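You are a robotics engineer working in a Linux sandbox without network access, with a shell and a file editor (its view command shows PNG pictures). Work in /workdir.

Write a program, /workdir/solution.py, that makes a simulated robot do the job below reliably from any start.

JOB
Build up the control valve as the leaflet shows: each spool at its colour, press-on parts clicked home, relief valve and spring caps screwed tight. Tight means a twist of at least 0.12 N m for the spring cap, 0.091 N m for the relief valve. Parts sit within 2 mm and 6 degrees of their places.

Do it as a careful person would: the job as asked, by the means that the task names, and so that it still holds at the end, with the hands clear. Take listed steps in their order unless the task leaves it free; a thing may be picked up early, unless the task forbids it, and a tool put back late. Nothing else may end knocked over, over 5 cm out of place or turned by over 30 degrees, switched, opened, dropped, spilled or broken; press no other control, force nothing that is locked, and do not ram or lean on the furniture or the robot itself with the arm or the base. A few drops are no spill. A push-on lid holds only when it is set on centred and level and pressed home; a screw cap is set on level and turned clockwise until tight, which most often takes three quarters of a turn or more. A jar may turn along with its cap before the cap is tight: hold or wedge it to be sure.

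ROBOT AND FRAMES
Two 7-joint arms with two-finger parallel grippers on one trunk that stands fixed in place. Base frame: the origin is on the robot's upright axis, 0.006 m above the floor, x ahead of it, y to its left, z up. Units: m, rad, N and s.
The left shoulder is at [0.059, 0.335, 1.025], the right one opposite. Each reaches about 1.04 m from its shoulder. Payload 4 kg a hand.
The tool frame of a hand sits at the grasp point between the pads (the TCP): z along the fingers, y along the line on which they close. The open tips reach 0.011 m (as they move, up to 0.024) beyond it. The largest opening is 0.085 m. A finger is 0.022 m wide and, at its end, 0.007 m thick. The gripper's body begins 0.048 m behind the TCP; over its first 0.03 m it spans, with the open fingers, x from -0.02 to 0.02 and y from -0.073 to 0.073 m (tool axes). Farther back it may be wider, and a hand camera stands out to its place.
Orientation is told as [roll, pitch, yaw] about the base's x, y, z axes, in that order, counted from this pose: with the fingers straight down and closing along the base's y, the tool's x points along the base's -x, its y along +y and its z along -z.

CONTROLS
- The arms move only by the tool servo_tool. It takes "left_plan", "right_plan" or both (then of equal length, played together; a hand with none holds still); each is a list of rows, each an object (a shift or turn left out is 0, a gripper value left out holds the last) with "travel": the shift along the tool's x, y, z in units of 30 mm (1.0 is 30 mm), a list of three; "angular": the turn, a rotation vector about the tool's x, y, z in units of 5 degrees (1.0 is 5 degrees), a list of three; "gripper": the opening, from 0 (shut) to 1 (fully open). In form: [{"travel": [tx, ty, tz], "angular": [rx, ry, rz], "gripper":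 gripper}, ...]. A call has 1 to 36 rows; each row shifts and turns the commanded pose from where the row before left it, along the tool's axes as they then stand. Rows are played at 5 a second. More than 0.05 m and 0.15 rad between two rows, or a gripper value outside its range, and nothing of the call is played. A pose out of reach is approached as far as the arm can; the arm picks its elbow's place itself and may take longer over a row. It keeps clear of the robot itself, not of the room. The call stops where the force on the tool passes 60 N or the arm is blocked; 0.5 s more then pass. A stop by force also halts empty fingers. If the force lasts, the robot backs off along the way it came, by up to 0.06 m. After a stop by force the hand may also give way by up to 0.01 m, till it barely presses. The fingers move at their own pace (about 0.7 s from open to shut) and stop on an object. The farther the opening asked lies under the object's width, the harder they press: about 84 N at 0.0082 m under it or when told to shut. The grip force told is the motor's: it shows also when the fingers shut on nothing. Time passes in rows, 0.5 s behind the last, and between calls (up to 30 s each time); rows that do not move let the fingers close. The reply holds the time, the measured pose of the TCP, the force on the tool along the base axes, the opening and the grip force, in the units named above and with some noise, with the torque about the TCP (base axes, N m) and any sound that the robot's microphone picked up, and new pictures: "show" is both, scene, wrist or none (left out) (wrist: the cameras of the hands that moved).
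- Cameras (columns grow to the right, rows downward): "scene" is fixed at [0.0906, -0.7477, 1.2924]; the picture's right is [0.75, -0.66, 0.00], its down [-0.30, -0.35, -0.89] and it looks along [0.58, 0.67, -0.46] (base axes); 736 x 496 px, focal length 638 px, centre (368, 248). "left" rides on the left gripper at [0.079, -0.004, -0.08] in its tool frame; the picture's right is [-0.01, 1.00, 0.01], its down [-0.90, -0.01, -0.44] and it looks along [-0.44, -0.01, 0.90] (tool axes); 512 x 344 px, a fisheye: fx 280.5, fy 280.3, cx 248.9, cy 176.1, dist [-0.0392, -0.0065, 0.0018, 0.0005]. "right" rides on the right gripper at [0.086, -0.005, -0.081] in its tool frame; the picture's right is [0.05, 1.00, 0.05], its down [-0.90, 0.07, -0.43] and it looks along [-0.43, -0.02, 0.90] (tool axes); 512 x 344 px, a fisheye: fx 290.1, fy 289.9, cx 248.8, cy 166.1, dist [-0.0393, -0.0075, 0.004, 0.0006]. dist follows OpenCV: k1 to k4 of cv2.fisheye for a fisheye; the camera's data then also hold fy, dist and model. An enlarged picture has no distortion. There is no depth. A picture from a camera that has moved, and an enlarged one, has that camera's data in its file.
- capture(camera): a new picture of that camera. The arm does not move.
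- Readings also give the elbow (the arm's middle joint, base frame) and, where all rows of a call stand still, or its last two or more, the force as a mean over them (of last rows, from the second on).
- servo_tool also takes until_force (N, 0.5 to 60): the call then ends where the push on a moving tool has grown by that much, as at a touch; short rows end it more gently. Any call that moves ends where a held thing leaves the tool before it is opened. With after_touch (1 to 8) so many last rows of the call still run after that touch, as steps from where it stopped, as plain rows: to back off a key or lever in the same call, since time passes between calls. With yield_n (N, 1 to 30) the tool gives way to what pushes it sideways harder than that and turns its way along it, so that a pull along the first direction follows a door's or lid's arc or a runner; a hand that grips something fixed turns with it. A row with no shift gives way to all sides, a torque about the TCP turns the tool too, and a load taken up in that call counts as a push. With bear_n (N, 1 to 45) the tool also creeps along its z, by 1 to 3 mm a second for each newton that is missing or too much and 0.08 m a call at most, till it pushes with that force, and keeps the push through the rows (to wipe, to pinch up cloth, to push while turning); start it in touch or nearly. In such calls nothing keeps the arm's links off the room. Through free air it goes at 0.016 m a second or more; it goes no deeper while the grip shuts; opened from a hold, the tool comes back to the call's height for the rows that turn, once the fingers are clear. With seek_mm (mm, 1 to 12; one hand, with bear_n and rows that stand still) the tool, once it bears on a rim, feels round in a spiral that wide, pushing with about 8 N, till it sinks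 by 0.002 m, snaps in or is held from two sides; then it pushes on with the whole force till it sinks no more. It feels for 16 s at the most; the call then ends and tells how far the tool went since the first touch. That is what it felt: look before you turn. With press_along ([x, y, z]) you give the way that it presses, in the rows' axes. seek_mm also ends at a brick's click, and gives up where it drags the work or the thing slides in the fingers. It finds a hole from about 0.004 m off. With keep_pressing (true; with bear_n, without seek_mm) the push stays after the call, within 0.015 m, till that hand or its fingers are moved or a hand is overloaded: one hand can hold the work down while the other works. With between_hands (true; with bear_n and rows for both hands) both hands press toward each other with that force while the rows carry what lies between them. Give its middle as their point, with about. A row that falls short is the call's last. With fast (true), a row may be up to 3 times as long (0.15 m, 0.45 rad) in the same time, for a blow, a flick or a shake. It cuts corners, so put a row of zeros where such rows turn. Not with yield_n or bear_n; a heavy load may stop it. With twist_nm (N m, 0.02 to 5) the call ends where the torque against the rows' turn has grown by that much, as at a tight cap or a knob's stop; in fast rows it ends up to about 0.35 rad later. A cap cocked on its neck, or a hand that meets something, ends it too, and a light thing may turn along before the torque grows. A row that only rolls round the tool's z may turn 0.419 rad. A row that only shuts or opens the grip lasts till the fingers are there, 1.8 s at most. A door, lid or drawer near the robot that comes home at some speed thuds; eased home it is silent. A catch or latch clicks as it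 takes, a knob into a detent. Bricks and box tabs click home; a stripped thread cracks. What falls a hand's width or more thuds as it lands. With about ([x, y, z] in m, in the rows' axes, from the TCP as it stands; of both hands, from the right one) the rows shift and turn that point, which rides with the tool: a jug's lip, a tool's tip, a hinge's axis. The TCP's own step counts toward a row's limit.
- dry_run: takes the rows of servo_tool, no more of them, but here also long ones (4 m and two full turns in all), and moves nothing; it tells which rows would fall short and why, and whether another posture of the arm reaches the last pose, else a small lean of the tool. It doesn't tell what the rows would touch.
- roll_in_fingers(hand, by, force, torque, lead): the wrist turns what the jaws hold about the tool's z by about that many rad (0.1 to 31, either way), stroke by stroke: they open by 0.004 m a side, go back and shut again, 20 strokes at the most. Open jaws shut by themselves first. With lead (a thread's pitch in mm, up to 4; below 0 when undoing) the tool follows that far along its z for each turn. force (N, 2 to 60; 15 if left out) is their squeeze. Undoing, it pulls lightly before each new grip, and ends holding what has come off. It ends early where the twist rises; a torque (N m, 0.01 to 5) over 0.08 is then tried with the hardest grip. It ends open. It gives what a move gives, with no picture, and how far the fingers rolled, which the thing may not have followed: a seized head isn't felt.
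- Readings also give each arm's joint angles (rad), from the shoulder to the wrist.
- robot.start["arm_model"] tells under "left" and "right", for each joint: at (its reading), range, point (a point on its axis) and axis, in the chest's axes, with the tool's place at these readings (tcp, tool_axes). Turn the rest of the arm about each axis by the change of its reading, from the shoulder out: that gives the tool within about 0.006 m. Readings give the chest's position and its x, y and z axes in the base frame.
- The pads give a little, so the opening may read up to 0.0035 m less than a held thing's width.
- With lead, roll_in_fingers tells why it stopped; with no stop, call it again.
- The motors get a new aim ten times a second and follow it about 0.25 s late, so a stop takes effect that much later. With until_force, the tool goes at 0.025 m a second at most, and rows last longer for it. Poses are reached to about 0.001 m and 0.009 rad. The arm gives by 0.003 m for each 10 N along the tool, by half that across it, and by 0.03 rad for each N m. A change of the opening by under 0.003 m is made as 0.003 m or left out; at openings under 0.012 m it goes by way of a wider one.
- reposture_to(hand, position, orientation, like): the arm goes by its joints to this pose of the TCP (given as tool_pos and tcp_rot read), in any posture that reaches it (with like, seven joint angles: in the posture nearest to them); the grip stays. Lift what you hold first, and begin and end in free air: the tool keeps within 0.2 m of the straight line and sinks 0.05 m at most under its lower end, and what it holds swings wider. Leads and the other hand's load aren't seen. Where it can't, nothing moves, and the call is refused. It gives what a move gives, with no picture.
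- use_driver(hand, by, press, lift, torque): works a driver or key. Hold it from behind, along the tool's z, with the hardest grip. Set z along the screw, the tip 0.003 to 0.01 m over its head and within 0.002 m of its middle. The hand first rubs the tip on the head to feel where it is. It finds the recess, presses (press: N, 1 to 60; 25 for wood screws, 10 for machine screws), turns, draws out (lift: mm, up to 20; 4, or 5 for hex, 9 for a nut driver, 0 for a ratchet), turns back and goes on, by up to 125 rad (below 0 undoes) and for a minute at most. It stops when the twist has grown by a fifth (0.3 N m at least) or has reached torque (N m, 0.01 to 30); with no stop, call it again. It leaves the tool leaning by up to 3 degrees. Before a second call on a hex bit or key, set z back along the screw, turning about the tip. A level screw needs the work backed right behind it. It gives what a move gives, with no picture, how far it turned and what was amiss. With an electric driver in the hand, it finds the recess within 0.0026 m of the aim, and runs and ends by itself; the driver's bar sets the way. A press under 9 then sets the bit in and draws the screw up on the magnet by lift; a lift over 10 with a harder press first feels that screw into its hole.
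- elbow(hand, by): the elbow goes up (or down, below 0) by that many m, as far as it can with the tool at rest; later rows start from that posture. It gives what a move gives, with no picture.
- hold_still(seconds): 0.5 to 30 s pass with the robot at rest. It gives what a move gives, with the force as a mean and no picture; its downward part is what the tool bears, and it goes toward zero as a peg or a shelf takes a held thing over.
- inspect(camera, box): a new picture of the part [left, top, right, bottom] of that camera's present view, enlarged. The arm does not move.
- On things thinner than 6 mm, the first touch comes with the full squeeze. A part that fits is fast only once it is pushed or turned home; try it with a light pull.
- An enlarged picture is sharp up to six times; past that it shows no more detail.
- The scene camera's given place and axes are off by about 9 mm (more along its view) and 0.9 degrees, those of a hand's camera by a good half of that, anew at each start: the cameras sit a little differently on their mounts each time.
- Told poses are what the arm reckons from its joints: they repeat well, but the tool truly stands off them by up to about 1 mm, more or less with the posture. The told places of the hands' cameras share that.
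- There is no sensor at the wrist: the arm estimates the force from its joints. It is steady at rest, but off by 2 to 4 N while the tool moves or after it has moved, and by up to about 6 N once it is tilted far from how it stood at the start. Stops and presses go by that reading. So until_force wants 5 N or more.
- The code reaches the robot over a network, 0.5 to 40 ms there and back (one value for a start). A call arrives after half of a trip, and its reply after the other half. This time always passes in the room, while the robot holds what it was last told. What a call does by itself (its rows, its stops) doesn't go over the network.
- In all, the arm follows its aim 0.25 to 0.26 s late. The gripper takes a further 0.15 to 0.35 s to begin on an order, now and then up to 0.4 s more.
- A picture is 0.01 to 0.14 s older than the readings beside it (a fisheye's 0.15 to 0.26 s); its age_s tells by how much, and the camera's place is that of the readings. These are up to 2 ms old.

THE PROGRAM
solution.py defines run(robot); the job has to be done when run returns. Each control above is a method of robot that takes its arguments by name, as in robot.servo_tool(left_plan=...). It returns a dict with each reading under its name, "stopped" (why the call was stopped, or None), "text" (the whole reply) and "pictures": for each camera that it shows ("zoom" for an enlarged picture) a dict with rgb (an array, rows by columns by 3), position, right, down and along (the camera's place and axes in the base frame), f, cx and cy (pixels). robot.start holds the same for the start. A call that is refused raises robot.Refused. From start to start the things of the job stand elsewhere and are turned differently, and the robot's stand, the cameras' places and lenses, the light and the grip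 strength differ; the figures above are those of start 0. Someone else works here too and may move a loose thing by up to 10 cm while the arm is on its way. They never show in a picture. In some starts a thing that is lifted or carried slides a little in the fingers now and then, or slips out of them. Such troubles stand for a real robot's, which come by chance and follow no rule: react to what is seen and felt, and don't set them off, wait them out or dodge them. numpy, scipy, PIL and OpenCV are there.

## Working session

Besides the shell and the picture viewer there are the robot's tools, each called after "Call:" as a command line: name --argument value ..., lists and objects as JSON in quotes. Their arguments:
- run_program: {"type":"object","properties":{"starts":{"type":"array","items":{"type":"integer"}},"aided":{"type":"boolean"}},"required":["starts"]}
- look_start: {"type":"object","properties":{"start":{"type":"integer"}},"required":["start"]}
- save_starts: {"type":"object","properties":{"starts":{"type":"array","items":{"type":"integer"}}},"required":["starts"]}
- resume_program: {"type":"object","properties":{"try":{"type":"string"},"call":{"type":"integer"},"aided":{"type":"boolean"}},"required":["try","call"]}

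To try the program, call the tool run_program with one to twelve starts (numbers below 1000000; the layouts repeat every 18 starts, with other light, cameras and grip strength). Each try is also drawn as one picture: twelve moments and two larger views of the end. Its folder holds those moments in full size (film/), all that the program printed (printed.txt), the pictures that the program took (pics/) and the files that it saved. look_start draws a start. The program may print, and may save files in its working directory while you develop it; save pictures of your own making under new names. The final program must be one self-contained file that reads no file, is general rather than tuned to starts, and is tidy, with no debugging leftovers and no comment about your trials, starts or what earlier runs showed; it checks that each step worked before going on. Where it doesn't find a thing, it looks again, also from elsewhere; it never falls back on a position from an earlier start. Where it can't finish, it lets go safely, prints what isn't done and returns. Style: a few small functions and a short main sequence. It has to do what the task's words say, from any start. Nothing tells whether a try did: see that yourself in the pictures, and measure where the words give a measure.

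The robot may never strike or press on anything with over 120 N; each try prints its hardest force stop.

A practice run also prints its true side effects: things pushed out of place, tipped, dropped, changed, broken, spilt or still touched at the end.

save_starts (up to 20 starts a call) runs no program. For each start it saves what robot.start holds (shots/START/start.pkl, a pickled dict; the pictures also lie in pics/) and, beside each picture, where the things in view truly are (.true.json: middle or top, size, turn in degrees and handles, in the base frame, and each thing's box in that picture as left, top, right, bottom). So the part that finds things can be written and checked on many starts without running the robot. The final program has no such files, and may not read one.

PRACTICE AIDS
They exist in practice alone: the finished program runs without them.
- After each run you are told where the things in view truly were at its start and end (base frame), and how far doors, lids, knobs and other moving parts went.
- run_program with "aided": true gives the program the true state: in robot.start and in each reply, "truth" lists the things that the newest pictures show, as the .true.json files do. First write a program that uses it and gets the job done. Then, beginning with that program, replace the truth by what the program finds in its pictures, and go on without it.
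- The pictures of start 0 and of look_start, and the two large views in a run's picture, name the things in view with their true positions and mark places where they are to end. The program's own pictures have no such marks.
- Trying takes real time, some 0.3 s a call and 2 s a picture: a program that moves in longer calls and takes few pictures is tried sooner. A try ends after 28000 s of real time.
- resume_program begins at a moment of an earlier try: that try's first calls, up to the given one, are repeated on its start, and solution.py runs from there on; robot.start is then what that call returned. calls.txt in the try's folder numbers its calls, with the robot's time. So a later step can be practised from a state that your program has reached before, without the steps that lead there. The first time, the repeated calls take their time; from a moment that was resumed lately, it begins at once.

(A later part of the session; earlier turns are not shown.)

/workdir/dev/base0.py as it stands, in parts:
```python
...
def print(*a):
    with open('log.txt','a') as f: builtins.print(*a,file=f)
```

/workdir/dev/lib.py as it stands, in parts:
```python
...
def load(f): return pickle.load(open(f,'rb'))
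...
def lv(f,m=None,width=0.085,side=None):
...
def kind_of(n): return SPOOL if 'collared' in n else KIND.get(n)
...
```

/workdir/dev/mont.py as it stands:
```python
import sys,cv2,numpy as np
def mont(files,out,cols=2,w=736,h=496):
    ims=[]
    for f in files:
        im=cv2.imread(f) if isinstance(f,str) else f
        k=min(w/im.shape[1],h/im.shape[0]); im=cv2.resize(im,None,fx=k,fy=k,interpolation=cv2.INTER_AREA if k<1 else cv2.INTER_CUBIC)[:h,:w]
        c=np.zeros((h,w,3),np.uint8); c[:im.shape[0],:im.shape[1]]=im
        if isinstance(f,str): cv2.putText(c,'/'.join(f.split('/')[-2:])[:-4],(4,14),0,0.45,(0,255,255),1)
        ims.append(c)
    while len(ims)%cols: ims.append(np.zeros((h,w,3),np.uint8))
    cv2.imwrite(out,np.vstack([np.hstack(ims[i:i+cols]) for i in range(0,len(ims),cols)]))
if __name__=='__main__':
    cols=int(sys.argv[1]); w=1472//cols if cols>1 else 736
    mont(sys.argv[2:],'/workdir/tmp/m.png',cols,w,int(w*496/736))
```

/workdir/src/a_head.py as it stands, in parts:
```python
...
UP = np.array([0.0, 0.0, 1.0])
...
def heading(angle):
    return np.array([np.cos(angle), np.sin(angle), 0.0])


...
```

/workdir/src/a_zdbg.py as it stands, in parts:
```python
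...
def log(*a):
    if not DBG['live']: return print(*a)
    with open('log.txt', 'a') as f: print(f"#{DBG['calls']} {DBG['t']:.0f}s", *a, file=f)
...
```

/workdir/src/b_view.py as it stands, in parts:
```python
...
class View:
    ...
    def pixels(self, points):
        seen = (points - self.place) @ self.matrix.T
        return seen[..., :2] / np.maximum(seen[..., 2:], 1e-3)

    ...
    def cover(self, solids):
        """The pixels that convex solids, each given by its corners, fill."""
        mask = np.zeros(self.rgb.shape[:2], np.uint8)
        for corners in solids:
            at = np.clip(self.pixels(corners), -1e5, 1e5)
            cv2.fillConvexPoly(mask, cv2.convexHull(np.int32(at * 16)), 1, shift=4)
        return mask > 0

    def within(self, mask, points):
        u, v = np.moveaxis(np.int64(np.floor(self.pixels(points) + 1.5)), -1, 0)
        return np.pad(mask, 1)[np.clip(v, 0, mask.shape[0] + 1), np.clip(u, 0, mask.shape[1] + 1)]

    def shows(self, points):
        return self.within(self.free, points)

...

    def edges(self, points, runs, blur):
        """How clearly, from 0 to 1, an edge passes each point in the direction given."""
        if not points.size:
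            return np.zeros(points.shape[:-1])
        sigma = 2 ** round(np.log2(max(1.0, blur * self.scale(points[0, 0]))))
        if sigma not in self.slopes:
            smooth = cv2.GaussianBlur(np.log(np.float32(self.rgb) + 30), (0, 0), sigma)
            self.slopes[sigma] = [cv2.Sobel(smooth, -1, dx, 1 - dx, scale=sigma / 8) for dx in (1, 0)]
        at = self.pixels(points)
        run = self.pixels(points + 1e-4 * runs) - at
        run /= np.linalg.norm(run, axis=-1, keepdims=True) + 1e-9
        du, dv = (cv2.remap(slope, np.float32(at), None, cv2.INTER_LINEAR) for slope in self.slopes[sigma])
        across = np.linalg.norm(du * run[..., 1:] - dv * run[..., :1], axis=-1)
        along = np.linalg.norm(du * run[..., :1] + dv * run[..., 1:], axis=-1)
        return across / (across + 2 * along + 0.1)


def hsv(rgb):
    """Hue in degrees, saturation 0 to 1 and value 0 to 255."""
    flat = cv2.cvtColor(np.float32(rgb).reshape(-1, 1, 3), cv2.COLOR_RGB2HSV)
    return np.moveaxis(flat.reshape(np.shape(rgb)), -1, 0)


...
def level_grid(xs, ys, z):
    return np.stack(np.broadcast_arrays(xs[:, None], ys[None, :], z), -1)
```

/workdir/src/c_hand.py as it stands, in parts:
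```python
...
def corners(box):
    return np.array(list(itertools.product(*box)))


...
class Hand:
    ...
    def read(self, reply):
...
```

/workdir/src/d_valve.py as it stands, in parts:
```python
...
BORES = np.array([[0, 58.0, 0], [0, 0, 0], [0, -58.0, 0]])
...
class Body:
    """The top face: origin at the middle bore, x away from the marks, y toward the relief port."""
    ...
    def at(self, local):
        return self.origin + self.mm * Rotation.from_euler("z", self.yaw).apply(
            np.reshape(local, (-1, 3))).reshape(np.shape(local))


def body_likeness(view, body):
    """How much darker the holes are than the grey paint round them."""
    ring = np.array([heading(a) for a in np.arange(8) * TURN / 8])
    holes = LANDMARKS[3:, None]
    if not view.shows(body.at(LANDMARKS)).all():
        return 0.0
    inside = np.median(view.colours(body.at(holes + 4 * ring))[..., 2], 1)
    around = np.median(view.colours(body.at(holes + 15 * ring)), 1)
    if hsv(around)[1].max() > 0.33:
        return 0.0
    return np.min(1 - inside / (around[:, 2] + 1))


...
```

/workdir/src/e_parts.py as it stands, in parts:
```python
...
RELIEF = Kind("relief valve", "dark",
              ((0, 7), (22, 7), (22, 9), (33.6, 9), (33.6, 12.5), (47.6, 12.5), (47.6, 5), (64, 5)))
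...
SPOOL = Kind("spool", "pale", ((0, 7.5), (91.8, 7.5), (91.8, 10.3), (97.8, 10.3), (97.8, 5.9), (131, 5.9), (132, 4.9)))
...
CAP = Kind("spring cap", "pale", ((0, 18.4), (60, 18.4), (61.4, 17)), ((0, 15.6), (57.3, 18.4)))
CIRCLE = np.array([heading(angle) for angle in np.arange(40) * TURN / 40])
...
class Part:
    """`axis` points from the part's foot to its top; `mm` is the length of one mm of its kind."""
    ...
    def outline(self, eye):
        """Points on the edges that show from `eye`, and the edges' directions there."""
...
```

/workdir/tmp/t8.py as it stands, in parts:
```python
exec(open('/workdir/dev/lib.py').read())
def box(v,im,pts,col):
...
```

Call:
run_program --starts '[0,1,2,3,5,7,8,10,11,12]' --aided true

```text
start 0: the program ran to its end; ended at 94 s after 54 calls; force stops 0; side effects: none; picture: runs/021_start0/film.png
truly, at the start (base frame, m): red-collared spool middle [0.706, 0.294, 0.799], turned -15.0 degrees; centring spring middle [0.739, 0.437, 0.746], turned -70.0 degrees; yellow-collared spool middle [0.713, 0.248, 0.799], turned 125.0 degrees; centring spring middle [0.493, -0.138, 0.746], turned -48.0 degrees; blue-collared spool middle [0.699, 0.339, 0.799], turned -85.0 degrees; centring spring middle [0.465, 0.14, 0.746], turned -126.0 degrees; port plug middle [0.641, 0.121, 0.745], turned 74.0 degrees; port plug middle [0.592, -0.326, 0.745], turned -153.0 degrees; relief valve middle [0.72, 0.202, 0.803], turned 56.0 degrees; tamper cap middle [0.496, -0.232, 0.744], turned 143.0 degrees; spool seal middle [0.579, -0.419, 0.739], turned 175.0 degrees; spool seal middle [0.58, 0.002, 0.739], turned 6.0 degrees; spool seal middle [0.537, 0.305, 0.739], turned -39.0 degrees; spring retainer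 middle [0.551, 0.088, 0.74], turned -62.0 degrees; spring retainer middle [0.491, 0.001, 0.74], turned 93.0 degrees; spring cap middle [0.749, -0.23, 0.751], turned -41.0 degrees
truly, at the end (base frame, m): red-collared spool middle [0.706, 0.294, 0.799], turned -15.0 degrees; centring spring middle [0.739, 0.437, 0.746], turned -70.0 degrees; yellow-collared spool middle [0.713, 0.248, 0.799], turned 125.0 degrees; centring spring middle [0.493, -0.138, 0.746], turned -48.0 degrees; blue-collared spool middle [0.699, 0.339, 0.799], turned -85.0 degrees; centring spring middle [0.465, 0.14, 0.746], turned -126.0 degrees; port plug middle [0.641, 0.121, 0.745], turned 74.0 degrees; port plug middle [0.592, -0.326, 0.745], turned -153.0 degrees; relief valve middle [0.72, 0.202, 0.803], turned 56.0 degrees; tamper cap middle [0.496, -0.232, 0.744], turned 143.0 degrees; spool seal middle [0.579, -0.419, 0.739], turned 175.0 degrees; spool seal middle [0.58, 0.002, 0.739], turned 6.0 degrees; spool seal middle [0.537, 0.305, 0.739], turned -39.0 degrees; spring retainer middle [0.551, 0.088, 0.74], turned -62.0 degrees; spring retainer middle [0.491, 0.001, 0.74], turned 93.0 degrees; spring cap middle [0.749, -0.23, 0.751], turned -41.0 degrees

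start 1: the program ran to its end; ended at 93 s after 53 calls; force stops 0; side effects: none; picture: runs/021_start1/film.png
truly, at the start (base frame, m): red-collared spool middle [0.724, 0.217, 0.811], turned -120.0 degrees; centring spring middle [0.49, -0.144, 0.755], turned 109.0 degrees; yellow-collared spool middle [0.736, 0.12, 0.811], turned -62.0 degrees; centring spring middle [0.589, -0.249, 0.755], turned -27.0 degrees; blue-collared spool middle [0.73, 0.169, 0.811], turned -82.0 degrees; centring spring middle [0.473, 0.187, 0.755], turned -22.0 degrees; port plug middle [0.634, 0.154, 0.754], turned 27.0 degrees; port plug middle [0.622, 0.108, 0.754], turned 4.0 degrees; relief valve middle [0.742, 0.071, 0.815], turned 14.0 degrees; tamper cap middle [0.52, -0.386, 0.752], turned 173.0 degrees; spool seal middle [0.56, -0.166, 0.747], turned -125.0 degrees; spool seal middle [0.592, -0.473, 0.747], turned -34.0 degrees; spool seal middle [0.537, -0.067, 0.747], turned 4.0 degrees; spring retainer middle [0.544, -0.125, 0.748], turned -100.0 degrees; spring retainer middle [0.57, 0.057, 0.748], turned -138.0 degrees; spring retainer middle [0.484, 0.003, 0.748], turned 103.0 degrees
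truly, at the end (base frame, m): red-collared spool middle [0.724, 0.217, 0.811], turned -120.0 degrees; centring spring middle [0.49, -0.144, 0.755], turned 109.0 degrees; yellow-collared spool middle [0.736, 0.12, 0.811], turned -62.0 degrees; centring spring middle [0.589, -0.249, 0.755], turned -27.0 degrees; blue-collared spool middle [0.73, 0.169, 0.811], turned -82.0 degrees; centring spring middle [0.473, 0.187, 0.755], turned -22.0 degrees; port plug middle [0.634, 0.154, 0.754], turned 27.0 degrees; port plug middle [0.622, 0.108, 0.754], turned 4.0 degrees; relief valve middle [0.742, 0.071, 0.815], turned 14.0 degrees; tamper cap middle [0.52, -0.386, 0.752], turned 173.0 degrees; spool seal middle [0.56, -0.166, 0.747], turned -125.0 degrees; spool seal middle [0.592, -0.473, 0.747], turned -34.0 degrees; spool seal middle [0.537, -0.067, 0.747], turned 4.0 degrees; spring retainer middle [0.544, -0.125, 0.748], turned -100.0 degrees; spring retainer middle [0.57, 0.057, 0.748], turned -138.0 degrees; spring retainer middle [0.484, 0.003, 0.748], turned 103.0 degrees

start 2: the program ran to its end; ended at 106 s after 53 calls; force stops 0; side effects: none; picture: runs/021_start2/film.png
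truly, at the start (base frame, m): red-collared spool middle [0.564, 0.322, 0.805], turned -1.0 degrees; centring spring middle [0.516, -0.042, 0.746], turned 1.0 degrees; yellow-collared spool middle [0.561, 0.374, 0.805], turned -146.0 degrees; centring spring middle [0.758, 0.287, 0.746], turned 173.0 degrees; blue-collared spool middle [0.558, 0.425, 0.805], turned -99.0 degrees; centring spring middle [0.537, -0.178, 0.746], turned 89.0 degrees; port plug middle [0.438, 0.188, 0.744], turned 3.0 degrees; port plug middle [0.57, -0.193, 0.744], turned -103.0 degrees; relief valve middle [0.567, 0.271, 0.809], turned -148.0 degrees; tamper cap middle [0.667, 0.304, 0.743], turned -178.0 degrees; spool seal middle [0.498, 0.038, 0.738], turned -76.0 degrees; spool seal middle [0.68, -0.079, 0.738], turned 61.0 degrees; spool seal middle [0.557, -0.1, 0.738], turned 126.0 degrees; spring retainer middle [0.755, -0.104, 0.739], turned 120.0 degrees; spring retainer middle [0.433, 0.377, 0.739], turned 153.0 degrees; spring retainer middle [0.483, 0.133, 0.739], turned -33.0 degrees
truly, at the end (base frame, m): red-collared spool middle [0.564, 0.322, 0.805], turned -1.0 degrees; centring spring middle [0.516, -0.042, 0.746], turned 1.0 degrees; yellow-collared spool middle [0.561, 0.374, 0.805], turned -146.0 degrees; centring spring middle [0.758, 0.287, 0.746], turned 173.0 degrees; blue-collared spool middle [0.558, 0.425, 0.805], turned -99.0 degrees; centring spring middle [0.537, -0.178, 0.746], turned 89.0 degrees; port plug middle [0.438, 0.188, 0.744], turned 3.0 degrees; port plug middle [0.57, -0.193, 0.744], turned -103.0 degrees; relief valve middle [0.567, 0.271, 0.809], turned -148.0 degrees; tamper cap middle [0.667, 0.304, 0.743], turned -178.0 degrees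; spool seal middle [0.498, 0.038, 0.738], turned -76.0 degrees; spool seal middle [0.68, -0.079, 0.738], turned 61.0 degrees; spool seal middle [0.557, -0.1, 0.738], turned 126.0 degrees; spring retainer middle [0.755, -0.104, 0.739], turned 120.0 degrees; spring retainer middle [0.433, 0.377, 0.739], turned 153.0 degrees; spring retainer middle [0.483, 0.133, 0.739], turned -33.0 degrees

start 3: the program ran to its end; ended at 91 s after 53 calls; force stops 0; side effects: none; picture: runs/021_start3/film.png
truly, at the start (base frame, m): red-collared spool middle [0.733, 0.252, 0.821], turned 69.0 degrees; centring spring middle [0.637, 0.116, 0.763], turned 59.0 degrees; yellow-collared spool middle [0.758, 0.153, 0.821], turned -116.0 degrees; centring spring middle [0.536, -0.006, 0.763], turned 34.0 degrees; blue-collared spool middle [0.745, 0.202, 0.821], turned 150.0 degrees; centring spring middle [0.544, -0.418, 0.763], turned -175.0 degrees; port plug middle [0.543, -0.216, 0.761], turned -70.0 degrees; port plug middle [0.553, -0.081, 0.761], turned 37.0 degrees; relief valve middle [0.771, 0.104, 0.825], turned -35.0 degrees; tamper cap middle [0.558, -0.281, 0.76], turned 114.0 degrees; spool seal middle [0.75, -0.073, 0.755], turned 128.0 degrees; spool seal middle [0.567, 0.196, 0.755], turned 60.0 degrees; spring retainer middle [0.527, -0.158, 0.756], turned 130.0 degrees; spring retainer middle [0.502, 0.26, 0.756], turned 29.0 degrees; spring retainer middle [0.733, -0.204, 0.756], turned -62.0 degrees; spring cap middle [0.737, -0.27, 0.781], turned -135.0 degrees
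truly, at the end (base frame, m): red-collared spool middle [0.733, 0.252, 0.821], turned 69.0 degrees; centring spring middle [0.637, 0.116, 0.763], turned 59.0 degrees; yellow-collared spool middle [0.758, 0.153, 0.821], turned -116.0 degrees; centring spring middle [0.536, -0.006, 0.763], turned 34.0 degrees; blue-collared spool middle [0.745, 0.202, 0.821], turned 150.0 degrees; centring spring middle [0.544, -0.418, 0.763], turned -175.0 degrees; port plug middle [0.543, -0.216, 0.761], turned -70.0 degrees; port plug middle [0.553, -0.081, 0.761], turned 37.0 degrees; relief valve middle [0.771, 0.104, 0.825], turned -35.0 degrees; tamper cap middle [0.558, -0.281, 0.76], turned 114.0 degrees; spool seal middle [0.75, -0.073, 0.755], turned 128.0 degrees; spool seal middle [0.567, 0.196, 0.755], turned 60.0 degrees; spring retainer middle [0.527, -0.158, 0.756], turned 130.0 degrees; spring retainer middle [0.502, 0.26, 0.756], turned 29.0 degrees; spring retainer middle [0.733, -0.204, 0.756], turned -62.0 degrees; spring cap middle [0.737, -0.27, 0.781], turned -135.0 degrees

start 5: the program crashed; ended at 24 s after 7 calls; force stops 0; side effects: none; picture: runs/021_start5/film.png
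truly, at the start (base frame, m): blue-collared spool middle [0.65, 0.54, 0.819], turned 30.0 degrees; centring spring middle [0.543, 0.458, 0.762], turned -91.0 degrees; yellow-collared spool middle [0.658, 0.491, 0.819], turned 167.0 degrees; centring spring middle [0.613, -0.156, 0.762], turned -160.0 degrees; red-collared spool middle [0.667, 0.441, 0.819], turned -113.0 degrees; centring spring middle [0.606, -0.237, 0.762], turned 62.0 degrees; port plug middle [0.565, 0.17, 0.761], turned 41.0 degrees; port plug middle [0.558, -0.191, 0.761], turned 9.0 degrees; relief valve middle [0.675, 0.392, 0.823], turned 137.0 degrees; tamper cap middle [0.753, 0.18, 0.759], turned 92.0 degrees; spool seal middle [0.572, -0.085, 0.754], turned -89.0 degrees; spool seal middle [0.69, 0.187, 0.754], turned -87.0 degrees; spool seal middle [0.422, 0.361, 0.754], turned 83.0 degrees; spring retainer middle [0.515, -0.069, 0.755], turned -87.0 degrees; spring retainer middle [0.693, 0.309, 0.755], turned 30.0 degrees; spring retainer middle [0.723, -0.251, 0.755], turned -38.0 degrees
truly, at the end (base frame, m): blue-collared spool middle [0.65, 0.54, 0.819], turned 30.0 degrees; centring spring middle [0.543, 0.458, 0.762], turned -91.0 degrees; yellow-collared spool middle [0.658, 0.491, 0.819], turned 167.0 degrees; centring spring middle [0.613, -0.156, 0.762], turned -160.0 degrees; red-collared spool middle [0.667, 0.441, 0.819], turned -113.0 degrees; centring spring middle [0.606, -0.237, 0.762], turned 62.0 degrees; port plug middle [0.565, 0.17, 0.761], turned 41.0 degrees; port plug middle [0.558, -0.191, 0.761], turned 9.0 degrees; relief valve middle [0.675, 0.392, 0.823], turned 137.0 degrees; tamper cap middle [0.753, 0.18, 0.759], turned 92.0 degrees; spool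 seal middle [0.572, -0.085, 0.754], turned -89.0 degrees; spool seal middle [0.69, 0.187, 0.754], turned -87.0 degrees; spool seal middle [0.422, 0.361, 0.754], turned 83.0 degrees; spring retainer middle [0.515, -0.069, 0.755], turned -87.0 degrees; spring retainer middle [0.693, 0.309, 0.755], turned 30.0 degrees; spring retainer middle [0.723, -0.251, 0.755], turned -38.0 degrees
Traceback (most recent call last):
  File "solution.py", line 579, in run
    vs=[]; target=guess.at([-20,29,0]); d=target-h.shoulder; az=np.arctan2(d[1],d[0])
                  ^^^^^^^^
AttributeError: 'NoneType' object has no attribute 'at'

start 7: the program ran to its end; ended at 93 s after 53 calls; force stops 0; side effects: none; picture: runs/021_start7/film.png
truly, at the start (base frame, m): red-collared spool middle [0.652, 0.168, 0.796], turned -95.0 degrees; centring spring middle [0.567, 0.208, 0.743], turned 43.0 degrees; yellow-collared spool middle [0.635, 0.211, 0.796], turned 151.0 degrees; centring spring middle [0.456, -0.355, 0.743], turned -147.0 degrees; blue-collared spool middle [0.668, 0.124, 0.796], turned 120.0 degrees; centring spring middle [0.545, 0.306, 0.743], turned 63.0 degrees; port plug middle [0.774, 0.34, 0.741], turned -167.0 degrees; port plug middle [0.42, -0.278, 0.741], turned -180.0 degrees; relief valve middle [0.685, 0.08, 0.8], turned -78.0 degrees; tamper cap middle [0.393, -0.027, 0.74], turned -44.0 degrees; spool seal middle [0.454, -0.404, 0.735], turned -70.0 degrees; spool seal middle [0.448, 0.028, 0.735], turned 32.0 degrees; spool seal middle [0.365, -0.059, 0.735], turned 66.0 degrees; spring retainer middle [0.38, -0.195, 0.736], turned 30.0 degrees; spring retainer middle [0.643, 0.33, 0.736], turned 140.0 degrees; spring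 retainer middle [0.466, -0.006, 0.736], turned 143.0 degrees
truly, at the end (base frame, m): red-collared spool middle [0.652, 0.168, 0.796], turned -95.0 degrees; centring spring middle [0.567, 0.208, 0.743], turned 43.0 degrees; yellow-collared spool middle [0.635, 0.211, 0.796], turned 151.0 degrees; centring spring middle [0.456, -0.355, 0.743], turned -147.0 degrees; blue-collared spool middle [0.668, 0.124, 0.796], turned 120.0 degrees; centring spring middle [0.545, 0.306, 0.743], turned 63.0 degrees; port plug middle [0.774, 0.34, 0.741], turned -167.0 degrees; port plug middle [0.42, -0.278, 0.741], turned -180.0 degrees; relief valve middle [0.685, 0.08, 0.8], turned -78.0 degrees; tamper cap middle [0.393, -0.027, 0.74], turned -44.0 degrees; spool seal middle [0.454, -0.404, 0.735], turned -70.0 degrees; spool seal middle [0.448, 0.028, 0.735], turned 32.0 degrees; spool seal middle [0.365, -0.059, 0.735], turned 66.0 degrees; spring retainer middle [0.38, -0.195, 0.736], turned 30.0 degrees; spring retainer middle [0.643, 0.33, 0.736], turned 140.0 degrees; spring retainer middle [0.466, -0.006, 0.736], turned 143.0 degrees

start 8: the program ran to its end; ended at 96 s after 53 calls; force stops 0; side effects: none; picture: runs/021_start8/film.png
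truly, at the start (base frame, m): red-collared spool middle [0.629, 0.214, 0.807], turned -123.0 degrees; centring spring middle [0.431, -0.318, 0.747], turned -177.0 degrees; yellow-collared spool middle [0.667, 0.311, 0.807], turned -39.0 degrees; centring spring middle [0.545, 0.075, 0.747], turned 122.0 degrees; blue-collared spool middle [0.648, 0.263, 0.807], turned -117.0 degrees; centring spring middle [0.497, -0.449, 0.747], turned 167.0 degrees; port plug middle [0.526, 0.174, 0.746], turned 83.0 degrees; port plug middle [0.491, -0.352, 0.746], turned 173.0 degrees; relief valve middle [0.61, 0.165, 0.811], turned -116.0 degrees; tamper cap middle [0.55, -0.047, 0.744], turned 73.0 degrees; spool seal middle [0.521, 0.221, 0.739], turned 71.0 degrees; spool seal middle [0.442, -0.18, 0.739], turned 23.0 degrees; spool seal middle [0.612, -0.246, 0.739], turned 73.0 degrees; spring retainer middle [0.474, -0.053, 0.74], turned -116.0 degrees; spring retainer middle [0.484, 0.034, 0.74], turned -27.0 degrees; spring cap middle [0.684, -0.205, 0.753], turned -104.0 degrees
truly, at the end (base frame, m): red-collared spool middle [0.629, 0.214, 0.807], turned -123.0 degrees; centring spring middle [0.431, -0.318, 0.747], turned -177.0 degrees; yellow-collared spool middle [0.667, 0.311, 0.807], turned -39.0 degrees; centring spring middle [0.545, 0.075, 0.747], turned 122.0 degrees; blue-collared spool middle [0.648, 0.263, 0.807], turned -117.0 degrees; centring spring middle [0.497, -0.449, 0.747], turned 167.0 degrees; port plug middle [0.526, 0.174, 0.746], turned 83.0 degrees; port plug middle [0.491, -0.352, 0.746], turned 173.0 degrees; relief valve middle [0.61, 0.165, 0.811], turned -116.0 degrees; tamper cap middle [0.55, -0.047, 0.744], turned 73.0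 degrees; spool seal middle [0.521, 0.221, 0.739], turned 71.0 degrees; spool seal middle [0.442, -0.18, 0.739], turned 23.0 degrees; spool seal middle [0.612, -0.246, 0.739], turned 73.0 degrees; spring retainer middle [0.474, -0.053, 0.74], turned -116.0 degrees; spring retainer middle [0.484, 0.034, 0.74], turned -27.0 degrees; spring cap middle [0.684, -0.205, 0.753], turned -104.0 degrees

start 10: the program ran to its end; ended at 92 s after 52 calls; force stops 0; side effects: none; picture: runs/021_start10/film.png
truly, at the start (base frame, m): blue-collared spool middle [0.648, 0.285, 0.814], turned -102.0 degrees; centring spring middle [0.356, 0.316, 0.758], turned -112.0 degrees; yellow-collared spool middle [0.605, 0.372, 0.814], turned -161.0 degrees; centring spring middle [0.491, -0.276, 0.758], turned -57.0 degrees; red-collared spool middle [0.626, 0.328, 0.814], turned 89.0 degrees; centring spring middle [0.498, -0.411, 0.758], turned -92.0 degrees; port plug middle [0.465, 0.107, 0.757], turned -106.0 degrees; port plug middle [0.472, -0.088, 0.757], turned -72.0 degrees; relief valve middle [0.669, 0.241, 0.818], turned -124.0 degrees; tamper cap middle [0.408, 0.185, 0.756], turned 153.0 degrees; spool seal middle [0.349, 0.167, 0.751], turned 40.0 degrees; spool seal middle [0.731, -0.335, 0.751], turned -62.0 degrees; spool seal middle [0.798, -0.318, 0.751], turned 174.0 degrees; spring retainer middle [0.45, 0.226, 0.752], turned -78.0 degrees; spring retainer middle [0.675, -0.017, 0.752], turned 0.0 degrees; spring retainer middle [0.41, 0.066, 0.752], turned 135.0 degrees
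truly, at the end (base frame, m): blue-collared spool middle [0.648, 0.285, 0.814], turned -102.0 degrees; centring spring middle [0.356, 0.316, 0.758], turned -112.0 degrees; yellow-collared spool middle [0.605, 0.372, 0.814], turned -161.0 degrees; centring spring middle [0.491, -0.276, 0.758], turned -57.0 degrees; red-collared spool middle [0.626, 0.328, 0.814], turned 89.0 degrees; centring spring middle [0.498, -0.411, 0.758], turned -92.0 degrees; port plug middle [0.465, 0.107, 0.757], turned -106.0 degrees; port plug middle [0.472, -0.088, 0.757], turned -72.0 degrees; relief valve middle [0.669, 0.241, 0.818], turned -124.0 degrees; tamper cap middle [0.408, 0.185, 0.756], turned 153.0 degrees; spool seal middle [0.349, 0.167, 0.751], turned 40.0 degrees; spool seal middle [0.731, -0.335, 0.751], turned -62.0 degrees; spool seal middle [0.798, -0.318, 0.751], turned 174.0 degrees; spring retainer middle [0.45, 0.226, 0.752], turned -78.0 degrees; spring retainer middle [0.675, -0.017, 0.752], turned 0.0 degrees; spring retainer middle [0.41, 0.066, 0.752], turned 135.0 degrees

start 11: the program ran to its end; ended at 91 s after 52 calls; force stops 0; side effects: none; picture: runs/021_start11/film.png
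truly, at the start (base frame, m): blue-collared spool middle [0.57, 0.28, 0.808], turned 55.0 degrees; centring spring middle [0.661, 0.36, 0.747], turned 167.0 degrees; yellow-collared spool middle [0.574, 0.333, 0.808], turned 103.0 degrees; centring spring middle [0.572, -0.259, 0.747], turned 89.0 degrees; red-collared spool middle [0.565, 0.227, 0.808], turned 164.0 degrees; centring spring middle [0.677, -0.167, 0.747], turned -162.0 degrees; port plug middle [0.558, -0.445, 0.746], turned -163.0 degrees; port plug middle [0.679, 0.039, 0.746], turned -41.0 degrees; relief valve middle [0.56, 0.174, 0.812], turned -76.0 degrees; tamper cap middle [0.712, -0.149, 0.744], turned 47.0 degrees; spool seal middle [0.436, 0.109, 0.739], turned -83.0 degrees; spool seal middle [0.572, -0.296, 0.739], turned 46.0 degrees; spool seal middle [0.414, 0.234, 0.739], turned 156.0 degrees; spring retainer middle [0.505, -0.034, 0.74], turned -120.0 degrees; spring retainer middle [0.57, -0.397, 0.74], turned 88.0 degrees; spring cap middle [0.74, -0.22, 0.753], turned -162.0 degrees
truly, at the end (base frame, m): blue-collared spool middle [0.57, 0.28, 0.808], turned 55.0 degrees; centring spring middle [0.661, 0.36, 0.747], turned 167.0 degrees; yellow-collared spool middle [0.574, 0.333, 0.808], turned 103.0 degrees; centring spring middle [0.572, -0.259, 0.747], turned 89.0 degrees; red-collared spool middle [0.565, 0.227, 0.808], turned 164.0 degrees; centring spring middle [0.677, -0.167, 0.747], turned -162.0 degrees; port plug middle [0.558, -0.445, 0.746], turned -163.0 degrees; port plug middle [0.679, 0.039, 0.746], turned -41.0 degrees; relief valve middle [0.56, 0.174, 0.812], turned -76.0 degrees; tamper cap middle [0.712, -0.149, 0.744], turned 47.0 degrees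; spool seal middle [0.436, 0.109, 0.739], turned -83.0 degrees; spool seal middle [0.572, -0.296, 0.739], turned 46.0 degrees; spool seal middle [0.414, 0.234, 0.739], turned 156.0 degrees; spring retainer middle [0.505, -0.034, 0.74], turned -120.0 degrees; spring retainer middle [0.57, -0.397, 0.74], turned 88.0 degrees; spring cap middle [0.74, -0.22, 0.753], turned -162.0 degrees

start 12: the program ran to its end; ended at 94 s after 52 calls; force stops 0; side effects: none; picture: runs/021_start12/film.png
truly, at the start (base frame, m): red-collared spool middle [0.673, 0.342, 0.802], turned -54.0 degrees; centring spring middle [0.608, -0.213, 0.747], turned -101.0 degrees; yellow-collared spool middle [0.676, 0.294, 0.802], turned 87.0 degrees; centring spring middle [0.558, -0.34, 0.747], turned 80.0 degrees; blue-collared spool middle [0.679, 0.246, 0.802], turned 112.0 degrees; centring spring middle [0.579, -0.417, 0.747], turned -22.0 degrees; port plug middle [0.508, 0.065, 0.746], turned -37.0 degrees; port plug middle [0.631, -0.254, 0.746], turned 115.0 degrees; relief valve middle [0.682, 0.198, 0.806], turned -7.0 degrees; tamper cap middle [0.426, 0.232, 0.744], turned 13.0 degrees; spool seal middle [0.669, -0.437, 0.74], turned 71.0 degrees; spool seal middle [0.508, -0.012, 0.74], turned 90.0 degrees; spool seal middle [0.504, 0.199, 0.74], turned -51.0 degrees; spring retainer middle [0.705, -0.282, 0.74], turned 146.0 degrees; spring retainer middle [0.567, 0.149, 0.74], turned 75.0 degrees; spring retainer middle [0.578, -0.375, 0.74], turned 29.0 degrees
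truly, at the end (base frame, m): red-collared spool middle [0.673, 0.342, 0.802], turned -54.0 degrees; centring spring middle [0.608, -0.213, 0.747], turned -101.0 degrees; yellow-collared spool middle [0.676, 0.294, 0.802], turned 87.0 degrees; centring spring middle [0.558, -0.34, 0.747], turned 80.0 degrees; blue-collared spool middle [0.679, 0.246, 0.802], turned 112.0 degrees; centring spring middle [0.579, -0.417, 0.747], turned -22.0 degrees; port plug middle [0.508, 0.065, 0.746], turned -37.0 degrees; port plug middle [0.631, -0.254, 0.746], turned 115.0 degrees; relief valve middle [0.682, 0.198, 0.806], turned -7.0 degrees; tamper cap middle [0.426, 0.232, 0.744], turned 13.0 degrees; spool seal middle [0.669, -0.437, 0.74], turned 71.0 degrees; spool seal middle [0.508, -0.012, 0.74], turned 90.0 degrees; spool seal middle [0.504, 0.199, 0.74], turned -51.0 degrees; spring retainer middle [0.705, -0.282, 0.74], turned 146.0 degrees; spring retainer middle [0.567, 0.149, 0.74], turned 75.0 degrees; spring retainer middle [0.578, -0.375, 0.74], turned 29.0 degrees
```

```bash
cd /workdir && for s in 0 1 2 3 7 8 10 11 12; do echo == $s; grep -E "adjust|miss" runs/021_start$s/log.txt | cut -c1-150 | awk '/miss/ || NR%2==0'; done; cp runs/021_start5/c000*.png tmp/m.png
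```

```text
== 0
#5 10s [follow miss 2.9] r p=[ 0.5006 -0.0812  1.0852] a=[ 3.665  0.146 -0.26 ] F=[ 0.  -2.9 -0.1] Tz=-0.15 w=0.0853 gf=0.1
#17 28s adjust 29 rms 0.64 max 1.85 [ 0.6636 -0.0782  0.8308  0.0678  0.9299] [-3.8502 -0.277   1.8865 -0.6957  6.3539 -6.1866]
#17 28s adjust 30 rms 0.67 max 1.93 [ 0.6635 -0.0782  0.8316  0.0673  0.9289] [-3.9114  0.1489  1.1032 -0.6404  6.2929 -5.8832]
#31 57s [follow miss 6.3] l p=[ 0.6575 -0.0299  0.9148] a=[0.354 0.007 0.008] F=[-1.8  1.4  1.3] Tz=0.07 w=0.0853 gf=0.1
#41 69s adjust 29 rms 0.53 max 1.29 [ 0.6633 -0.0783  0.8351  0.069   0.9256] [  2.4001   3.7629   2.8401   4.167  -12.3792   0.2613]
#45 78s adjust 29 rms 0.48 max 0.93 [ 0.6633 -0.0783  0.8322  0.0689  0.9254] [  2.4649   2.5688   5.3748   4.0281 -12.1793   0.0645]
== 1
#5 11s [follow miss 3.1] r p=[ 0.5052 -0.079   1.0934] a=[ 3.656  0.144 -0.26 ] F=[ 0.2 -0.3  0.9] Tz=0.16 w=0.0851 gf=0.0
#17 28s adjust 30 rms 0.46 max 1.6 [ 0.651  -0.0855  0.8358 -0.0071  0.9772] [-1.2128 -2.5567 -0.259  -0.4925 -5.2636  6.2117]
#17 28s adjust 30 rms 0.47 max 1.47 [ 0.6509 -0.0855  0.8357 -0.0071  0.9765] [-1.2201 -2.6565 -0.0632 -0.2874 -5.3167  6.1051]
#40 68s adjust 28 rms 0.46 max 1.23 [ 0.6513 -0.0858  0.836  -0.007   0.9843] [ 2.9134 -5.1437 -1.3638  0.5267  2.9777 -6.9112]
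#40 68s adjust 29 rms 0.43 max 1.29 [ 0.6512 -0.0857  0.8361 -0.0054  0.9815] [ 2.8308 -5.0331 -1.0801 -0.545   2.4472 -6.0076]
== 2
#5 22s [follow miss 2.9] r p=[ 0.5019 -0.0716  1.0931] a=[ 3.663  0.148 -0.261] F=[-1.3 -0.7 -0.9] Tz=-0.18 w=0.0853 gf=0.1
#17 40s adjust 28 rms 7.67 max 47.18 [0.6125 0.0543 0.8419 0.2373 1.0309] [-4.9686  3.6778  2.6323 -3.1387  6.3239  5.3442]
#17 40s adjust 28 rms 0.54 max 1.77 [0.6125 0.0545 0.8425 0.2385 1.031 ] [-5.1451  4.1062  1.9507 -3.5737  5.7984  6.4087]
#40 81s adjust 28 rms 0.72 max 2.35 [0.6123 0.055  0.8474 0.2401 1.0262] [ 2.8876  2.5873  1.5014 -8.8248  3.7561 -4.4018]
#40 81s adjust 29 rms 0.67 max 1.94 [0.6125 0.0551 0.8462 0.2407 1.027 ] [ 2.6646  2.1953  2.5934 -9.7117  3.1044 -3.8968]
== 3
#5 11s [follow miss 4.2] r p=[ 0.5044 -0.0805  1.0901] a=[ 3.66   0.142 -0.256] F=[-0.5  0.2 -0.4] Tz=0.06 w=0.0851 gf=0.0
#17 28s adjust 29 rms 0.57 max 1.53 [ 0.6514 -0.1272  0.8532 -0.0797  1.0112] [ 0.4901 -3.2136 -1.7488  0.8466 -5.8837 -4.8202]
#17 28s adjust 30 rms 0.55 max 1.37 [ 0.6516 -0.1272  0.8532 -0.079   1.0126] [ 0.3148 -3.2817 -2.0362  1.0627 -6.5303 -5.173 ]
#40 68s adjust 29 rms 0.46 max 1.16 [ 0.6521 -0.1274  0.8457 -0.0789  1.0191] [ 1.2826  0.6424  0.9364 -3.8645  9.216  -0.4134]
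#40 68s adjust 29 rms 0.44 max 1.23 [ 0.6521 -0.1273  0.8462 -0.078   1.0187] [ 1.3963  0.8311  0.6516 -3.9328  9.3489  0.3592]
== 7
#5 10s [follow miss 2.9] r p=[ 0.5041 -0.0749  1.093 ] a=[ 3.66   0.146 -0.256] F=[1.3 0.5 1.1] Tz=-0.16 w=0.0852 gf=0.1
#17 28s adjust 30 rms 0.42 max 1.46 [ 0.5376 -0.0709  0.8289 -0.2312  0.937 ] [-4.2161 -2.2826 -2.4932  4.4664 -0.0389 -6.1574]
#17 28s adjust 30 rms 0.44 max 1.53 [ 0.5375 -0.0708  0.8291 -0.2314  0.936 ] [-4.2312 -2.3079 -2.5917  4.9085 -0.4034 -5.4933]
#40 68s adjust 30 rms 0.36 max 1.45 [ 0.5379 -0.0708  0.8281 -0.2287  0.9373] [-2.9301 -2.8919 -0.5481 12.4435 -1.3264  1.2992]
#40 68s adjust 29 rms 0.41 max 1.2 [ 0.5378 -0.0708  0.8279 -0.2298  0.9363] [-2.8058 -3.0658 -0.2257 12.7637 -0.7883  1.2946]
== 8
#5 10s [follow miss 5.7] r p=[ 0.5024 -0.0748  1.0944] a=[ 3.67   0.153 -0.258] F=[-1.6 -0.2 -0.1] Tz=-0.14 w=0.0853 gf=0.0
#17 27s adjust 27 rms 0.68 max 1.9 [ 0.6171 -0.1023  0.8525 -0.1543  1.0412] [ 0.9923  0.3826  1.0388 -6.5224  1.5092 -3.7601]
#17 27s adjust 28 rms 0.62 max 2.42 [ 0.6173 -0.1023  0.8525 -0.1526  1.0431] [ 0.7174  0.2876  0.8572 -6.2132  0.3459 -3.4537]
#40 70s adjust 29 rms 0.46 max 1.46 [ 0.6179 -0.1021  0.8464 -0.1516  1.0446] [-6.2216  1.1753 -3.075   7.6266  4.2417 -1.5448]
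#40 70s adjust 29 rms 0.42 max 1.18 [ 0.6178 -0.1021  0.8461 -0.1519  1.0442] [-6.1401  1.0878 -2.966   7.8983  4.6532 -1.2975]
== 10
#16 28s adjust 27 rms 0.52 max 1.88 [ 0.5788 -0.0624  0.8498  0.1864  0.9663] [ 3.0428 -0.5119  0.6907 -2.4006 -4.4656  5.2952]
#20 36s adjust 28 rms 0.53 max 2.22 [ 0.5788 -0.0624  0.8475  0.1854  0.9668] [ 2.9558 -1.384   2.6992 -2.8882 -4.5901  4.7964]
#39 68s adjust 29 rms 0.4 max 1.44 [ 0.5789 -0.0626  0.8498  0.1872  0.9676] [ 4.8307  1.4732 -0.3711  0.8973 10.676  14.5516]
#43 76s adjust 29 rms 0.39 max 1.54 [ 0.5789 -0.0626  0.8477  0.1875  0.9674] [ 4.8207  0.5861  1.4876  0.7859 10.5295 14.7514]
== 11
#16 26s adjust 28 rms 0.44 max 1.5 [ 0.6207 -0.0938  0.8452  0.1048  1.0606] [ 1.3672 -3.6569 -1.7762 11.7364  3.5623 -6.4574]
#20 35s adjust 29 rms 0.45 max 1.44 [ 0.6206 -0.0938  0.8448  0.1048  1.0598] [ 1.4216 -3.8327 -1.1877 11.6615  3.6322 -6.0592]
#39 66s adjust 29 rms 0.49 max 1.77 [ 0.6208 -0.0939  0.8434  0.1079  1.063 ] [-3.2126 -3.3821 -5.6656  4.0477  3.3406  1.1712]
#43 75s adjust 29 rms 0.48 max 1.75 [ 0.6208 -0.0939  0.8449  0.1078  1.063 ] [-3.1136 -2.6955 -7.0106  4.0574  3.5056  1.0623]
== 12
#16 28s adjust 29 rms 0.48 max 1.28 [ 0.6702 -0.068   0.8399  0.2283  0.9627] [ 0.0669  4.0148  2.1552 -1.3182  0.2086 -4.2687]
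#20 38s adjust 28 rms 0.49 max 1.25 [ 0.6702 -0.068   0.8355  0.2283  0.9634] [-0.0069  2.2313  6.0416 -2.1795 -0.0733 -4.3592]
#39 70s adjust 28 rms 0.39 max 1.39 [ 0.6716 -0.0677  0.8277  0.2329  0.9604] [ -4.6075  -9.1664  -6.2331 -13.9761   0.3651  -7.2905]
#43 78s adjust 29 rms 0.36 max 1.38 [ 0.6717 -0.0678  0.8358  0.233   0.9618] [ -4.4467  -5.6372 -13.7601 -13.0733   0.7535  -7.2265]
```

View /workdir/tmp/m.png

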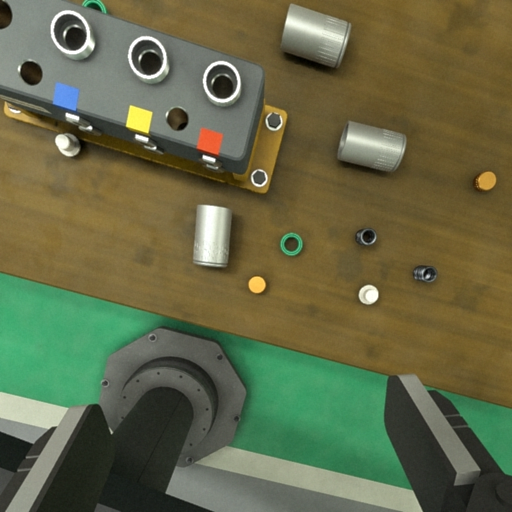

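```bash
cd /workdir && cat >> dev/lib.py <<'EOF'
def survey_data(d):
    cal=load(d+'/cal.pkl'); M={s:cal[s][3] for s in cal}
    views=[lv(f'{d}/c{n:04d}.pkl',M) for s in cal for n in cal[s][4]]
    body=Body(*[(cal['left'][i]+cal['right'][i])/2 for i in range(3)])
    T={}
    for f in glob.glob(d+'/c0*.pkl'):
        for t in load(f)['truth'] or []:
            if kind_of(t['name']): T[tuple(t['centre'])]=t
    parts=[]
    for t in T.values():
        p=Part(kind_of(t['name']),np.array(t['centre']),UP if t['tilt']<30 else -UP if t['tilt']>150 else heading(np.radians(t['yaw'])),body.mm); p.name=t['name']
        if all(np.linalg.norm(p.middle-q.middle)>0.005 for q in parts): parts.append(p)
    return views,body,parts
def surveys(): return [d[:-8] for d in sorted(glob.glob('/workdir/runs/02[1-2]_start*/cal.pkl'))+['/workdir/runs/020_start6/cal.pkl']]
EOF
cat > tmp/t9.py <<'EOF'
exec(open('/workdir/dev/lib.py').read())
def feats(v):
    l=np.log(cv2.GaussianBlur(np.float32(v.rgb),(0,0),1.0)+8)
    f=np.stack([l[...,0]-l[...,1],l[...,1]-l[...,2],l[...,1]],-1)
    h,s,val=hsv(v.rgb); m=(h>5)&(h<60)&(s>0.2)&(val>35)&(val<215)&v.free
    return f,np.median(f[m],0)
S={}; ims=[]
for d in surveys():
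    V,b,P=survey_data(d); print(d[-8:],len(P),[ (p.middle[:2].round(2).tolist(),p.axis.round(1).tolist()) for p in P if p.kind is CAP],np.round([feats(v)[1] for v in (V[2],V[6])],2).tolist())
    for v in V:
        f,ref=feats(v)
        for p in P:
            pts=p.outline(v.place)[0]
            if not v.shows(pts).all() or p.kind in (SPOOL,RELIEF): continue
            m=v.cover([pts])
            if (m&v.cover([b.at(corners([(-56,30),(-87,143),(-105,0)]))])).any(): continue
            m=ndimage.binary_erosion(m,iterations=2)
            S.setdefault(p.kind.name,[]).append((f[m]-ref)[::5 if p.kind is CAP else 1])
        g=level_grid(np.arange(0.55,0.7,0.003),np.arange(-0.5,-0.25,0.003),b.origin[2]-105*b.mm).reshape(-1,3)
        g=g[v.shows(g)&~v.within(ndimage.binary_dilation(v.cover([p.outline(v.place)[0] for p in P]+[b.at(corners([(-56,30),(-110,166),(-105,0)]))])|~v.free,iterations=4),g)]
        px=np.int32(v.pixels(g)).clip(0,511); S.setdefault('table',[]).append(f[px[:,1],px[:,0]]-ref)
for k in S:
    x=np.vstack(S[k]); row=[]
    for i,j in ((0,1),(0,2)):
        H=np.histogram2d(-x[:,j],x[:,i],bins=125,range=[[-2,2],[-1.5,1.5]])[0]
        im=cv2.applyColorMap(np.uint8(255*np.log1p(H)/np.log1p(H.max())),cv2.COLORMAP_HOT); im=cv2.resize(im,(250,250),interpolation=0)
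        for t in np.arange(-1.5,1.6,0.5): im[:,int((t+1.5)/3*249)]//=2; im[:,int((t+1.5)/3*249),0]+=120 if t==0 else 60
        for t in np.arange(-2,2.1,0.5): im[int((t+2)/4*249),:,0]=200 if t==0 else 90
        cv2.putText(im,k+(' RG/GB' if j==1 else ' RG/G'),(3,12),0,0.4,(0,255,0)); ims.append(im)
mont(ims,'/workdir/tmp/m.png',6,250,250)
EOF
python3 tmp/t9.py
```

```text
1_start0 17 [([0.75, -0.23], [0.8, -0.7, 0.0])] [[0.25999999046325684, 0.25999999046325684, 4.590000152587891], [0.23999999463558197, 0.25999999046325684, 4.739999771118164]]
1_start1 16 [] [[0.11999999731779099, 0.44999998807907104, 4.550000190734863], [0.12999999523162842, 0.41999998688697815, 4.659999847412109]]
_start10 16 [] [[0.28999999165534973, 0.28999999165534973, 4.429999828338623], [0.25999999046325684, 0.27000001072883606, 4.579999923706055]]
_start11 17 [([0.74, -0.22], [-1.0, -0.3, 0.0])] [[0.03999999910593033, 0.3799999952316284, 4.579999923706055], [0.10999999940395355, 0.4099999964237213, 4.75]]
_start12 16 [] [[0.3100000023841858, 0.18000000715255737, 4.539999961853027], [0.30000001192092896, 0.18000000715255737, 4.460000038146973]]
1_start2 16 [] [[0.14000000059604645, 0.49000000953674316, 4.400000095367432], [0.10999999940395355, 0.4300000071525574, 4.46999979019165]]
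1_start3 17 [([0.74, -0.27], [0.0, 0.0, 1.0])] [[0.05999999865889549, 0.3700000047683716, 4.46999979019165], [0.07000000029802322, 0.3799999952316284, 4.550000190734863]]
1_start7 16 [] [[0.20999999344348907, 0.20999999344348907, 4.340000152587891], [0.25, 0.1599999964237213, 4.619999885559082]]
1_start8 17 [([0.68, -0.2], [-0.2, -1.0, 0.0])] [[0.05999999865889549, 0.4000000059604645, 4.670000076293945], [0.05000000074505806, 0.3799999952316284, 4.789999961853027]]
0_start6 16 [] [[0.17000000178813934, 0.11999999731779099, 4.610000133514404], [0.17000000178813934, 0.1599999964237213, 4.880000114440918]]
```

View /workdir/tmp/m.png

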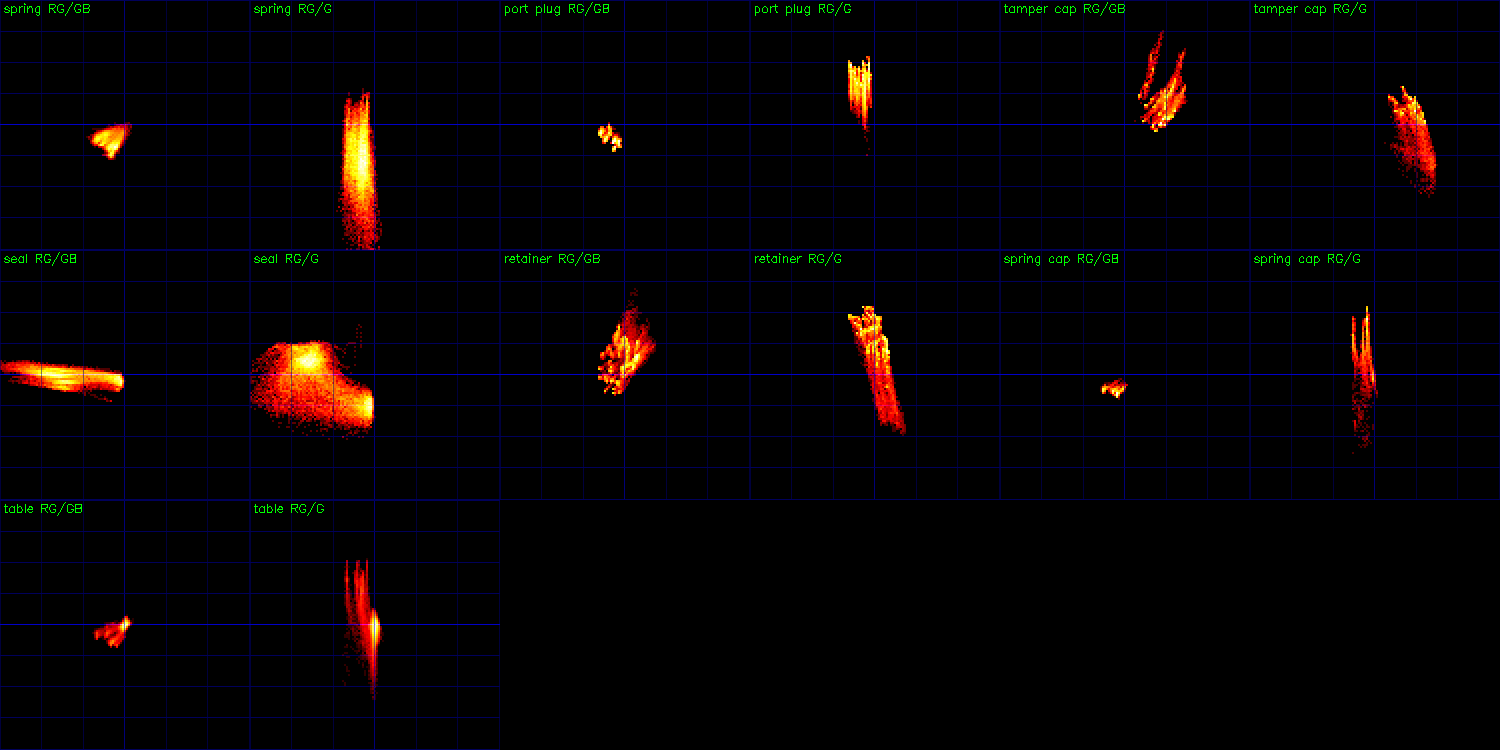

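```bash
cd /workdir && python3 - <<'EOF'
s=open('src/b_view.py').read()
s=s.replace('''    def edges(self, points, runs, blur):''','''    @functools.cached_property
    def tints(self):
        """Masks of the bare wood and of the ways in which things stand out from it."""
        red, green, blue = cv2.split(np.log(cv2.GaussianBlur(np.float32(self.rgb), (0, 0), 1) + 8))
        hue, saturation, value = hsv(self.rgb)
        brown = self.free & (hue > 4) & (hue < 62) & (saturation > 0.2) & (saturation < 0.7) & (abs(value - 120) < 85)
        redder, yellower, lighter = (shade - np.median(shade[brown] if brown.any() else shade)
                                     for shade in (red - green, green - blue, green))
        wood = (np.hypot(redder, yellower) < 0.16) & (lighter < 0.5)
        grey = ~wood & (redder + yellower < -0.2) & (redder > -0.45)
        orange = ~wood & (redder + lighter / 4 > 0.27)
        return {"wood": wood, "green": redder < -0.42, "orange": orange, "grey": grey,
                "amber": ~wood & ~orange & (redder + yellower > -0.2),
                "pale": grey & (lighter > 0), "dark": grey & (lighter < 0.1), "light": lighter > 0.35}

    def edges(self, points, runs, blur):''')
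open('src/b_view.py','w').write(s)
s=open('src/d_valve.py').read()
s=s.replace('''def body_likeness''','''    def solids(self):
        boxes = [[(-55, 24), (-87, 143), (-105, 0)], [(-58, 32), (-110, 166), (-105, -92)]]
        boss = np.vstack([15.5 * CIRCLE, 15.5 * CIRCLE + 8.5 * UP])
        return [self.at(corners(box)) for box in boxes] + [self.at(bore + boss) for bore in BORES]


def body_likeness''').replace('''reshape(np.shape(local))


    def solids''','''reshape(np.shape(local))

    def solids''')
open('src/d_valve.py','w').write(s)
EOF
cat > tmp/t10.py <<'EOF'
exec(open('/workdir/dev/lib.py').read())
ims=[]
xs,ys=np.arange(0.25,1.05,0.002),np.arange(-0.7,0.7,0.002)
def share(V,tint,z,solids):
    g=level_grid(xs,ys,z); n=0; s=0
    for v in V:
        free=v.free&~v.cover(solids); n=n+v.within(free,g); s=s+v.within(free&v.tints[tint],g)
    return s/np.maximum(n,1),n
for d in surveys():
    V,b,P=survey_data(d); t=b.origin[2]-105*b.mm
    w,n=share(V,'wood',t+0.005,b.solids()); l,_=share(V,'light',t+69*b.mm,[])
    im=np.uint8(255*np.dstack([w,w,np.maximum(w,l)])); im[n==0]=(90,0,0); im=im[::-1,::-1].copy(); cv2.putText(im,d[-7:],(3,14),0,0.5,(0,255,0)); ims.append(im)
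mont(ims[:8],'/workdir/tmp/m.png',2,700,400)
EOF
python3 tmp/t10.py
```

```text
(no output)
```

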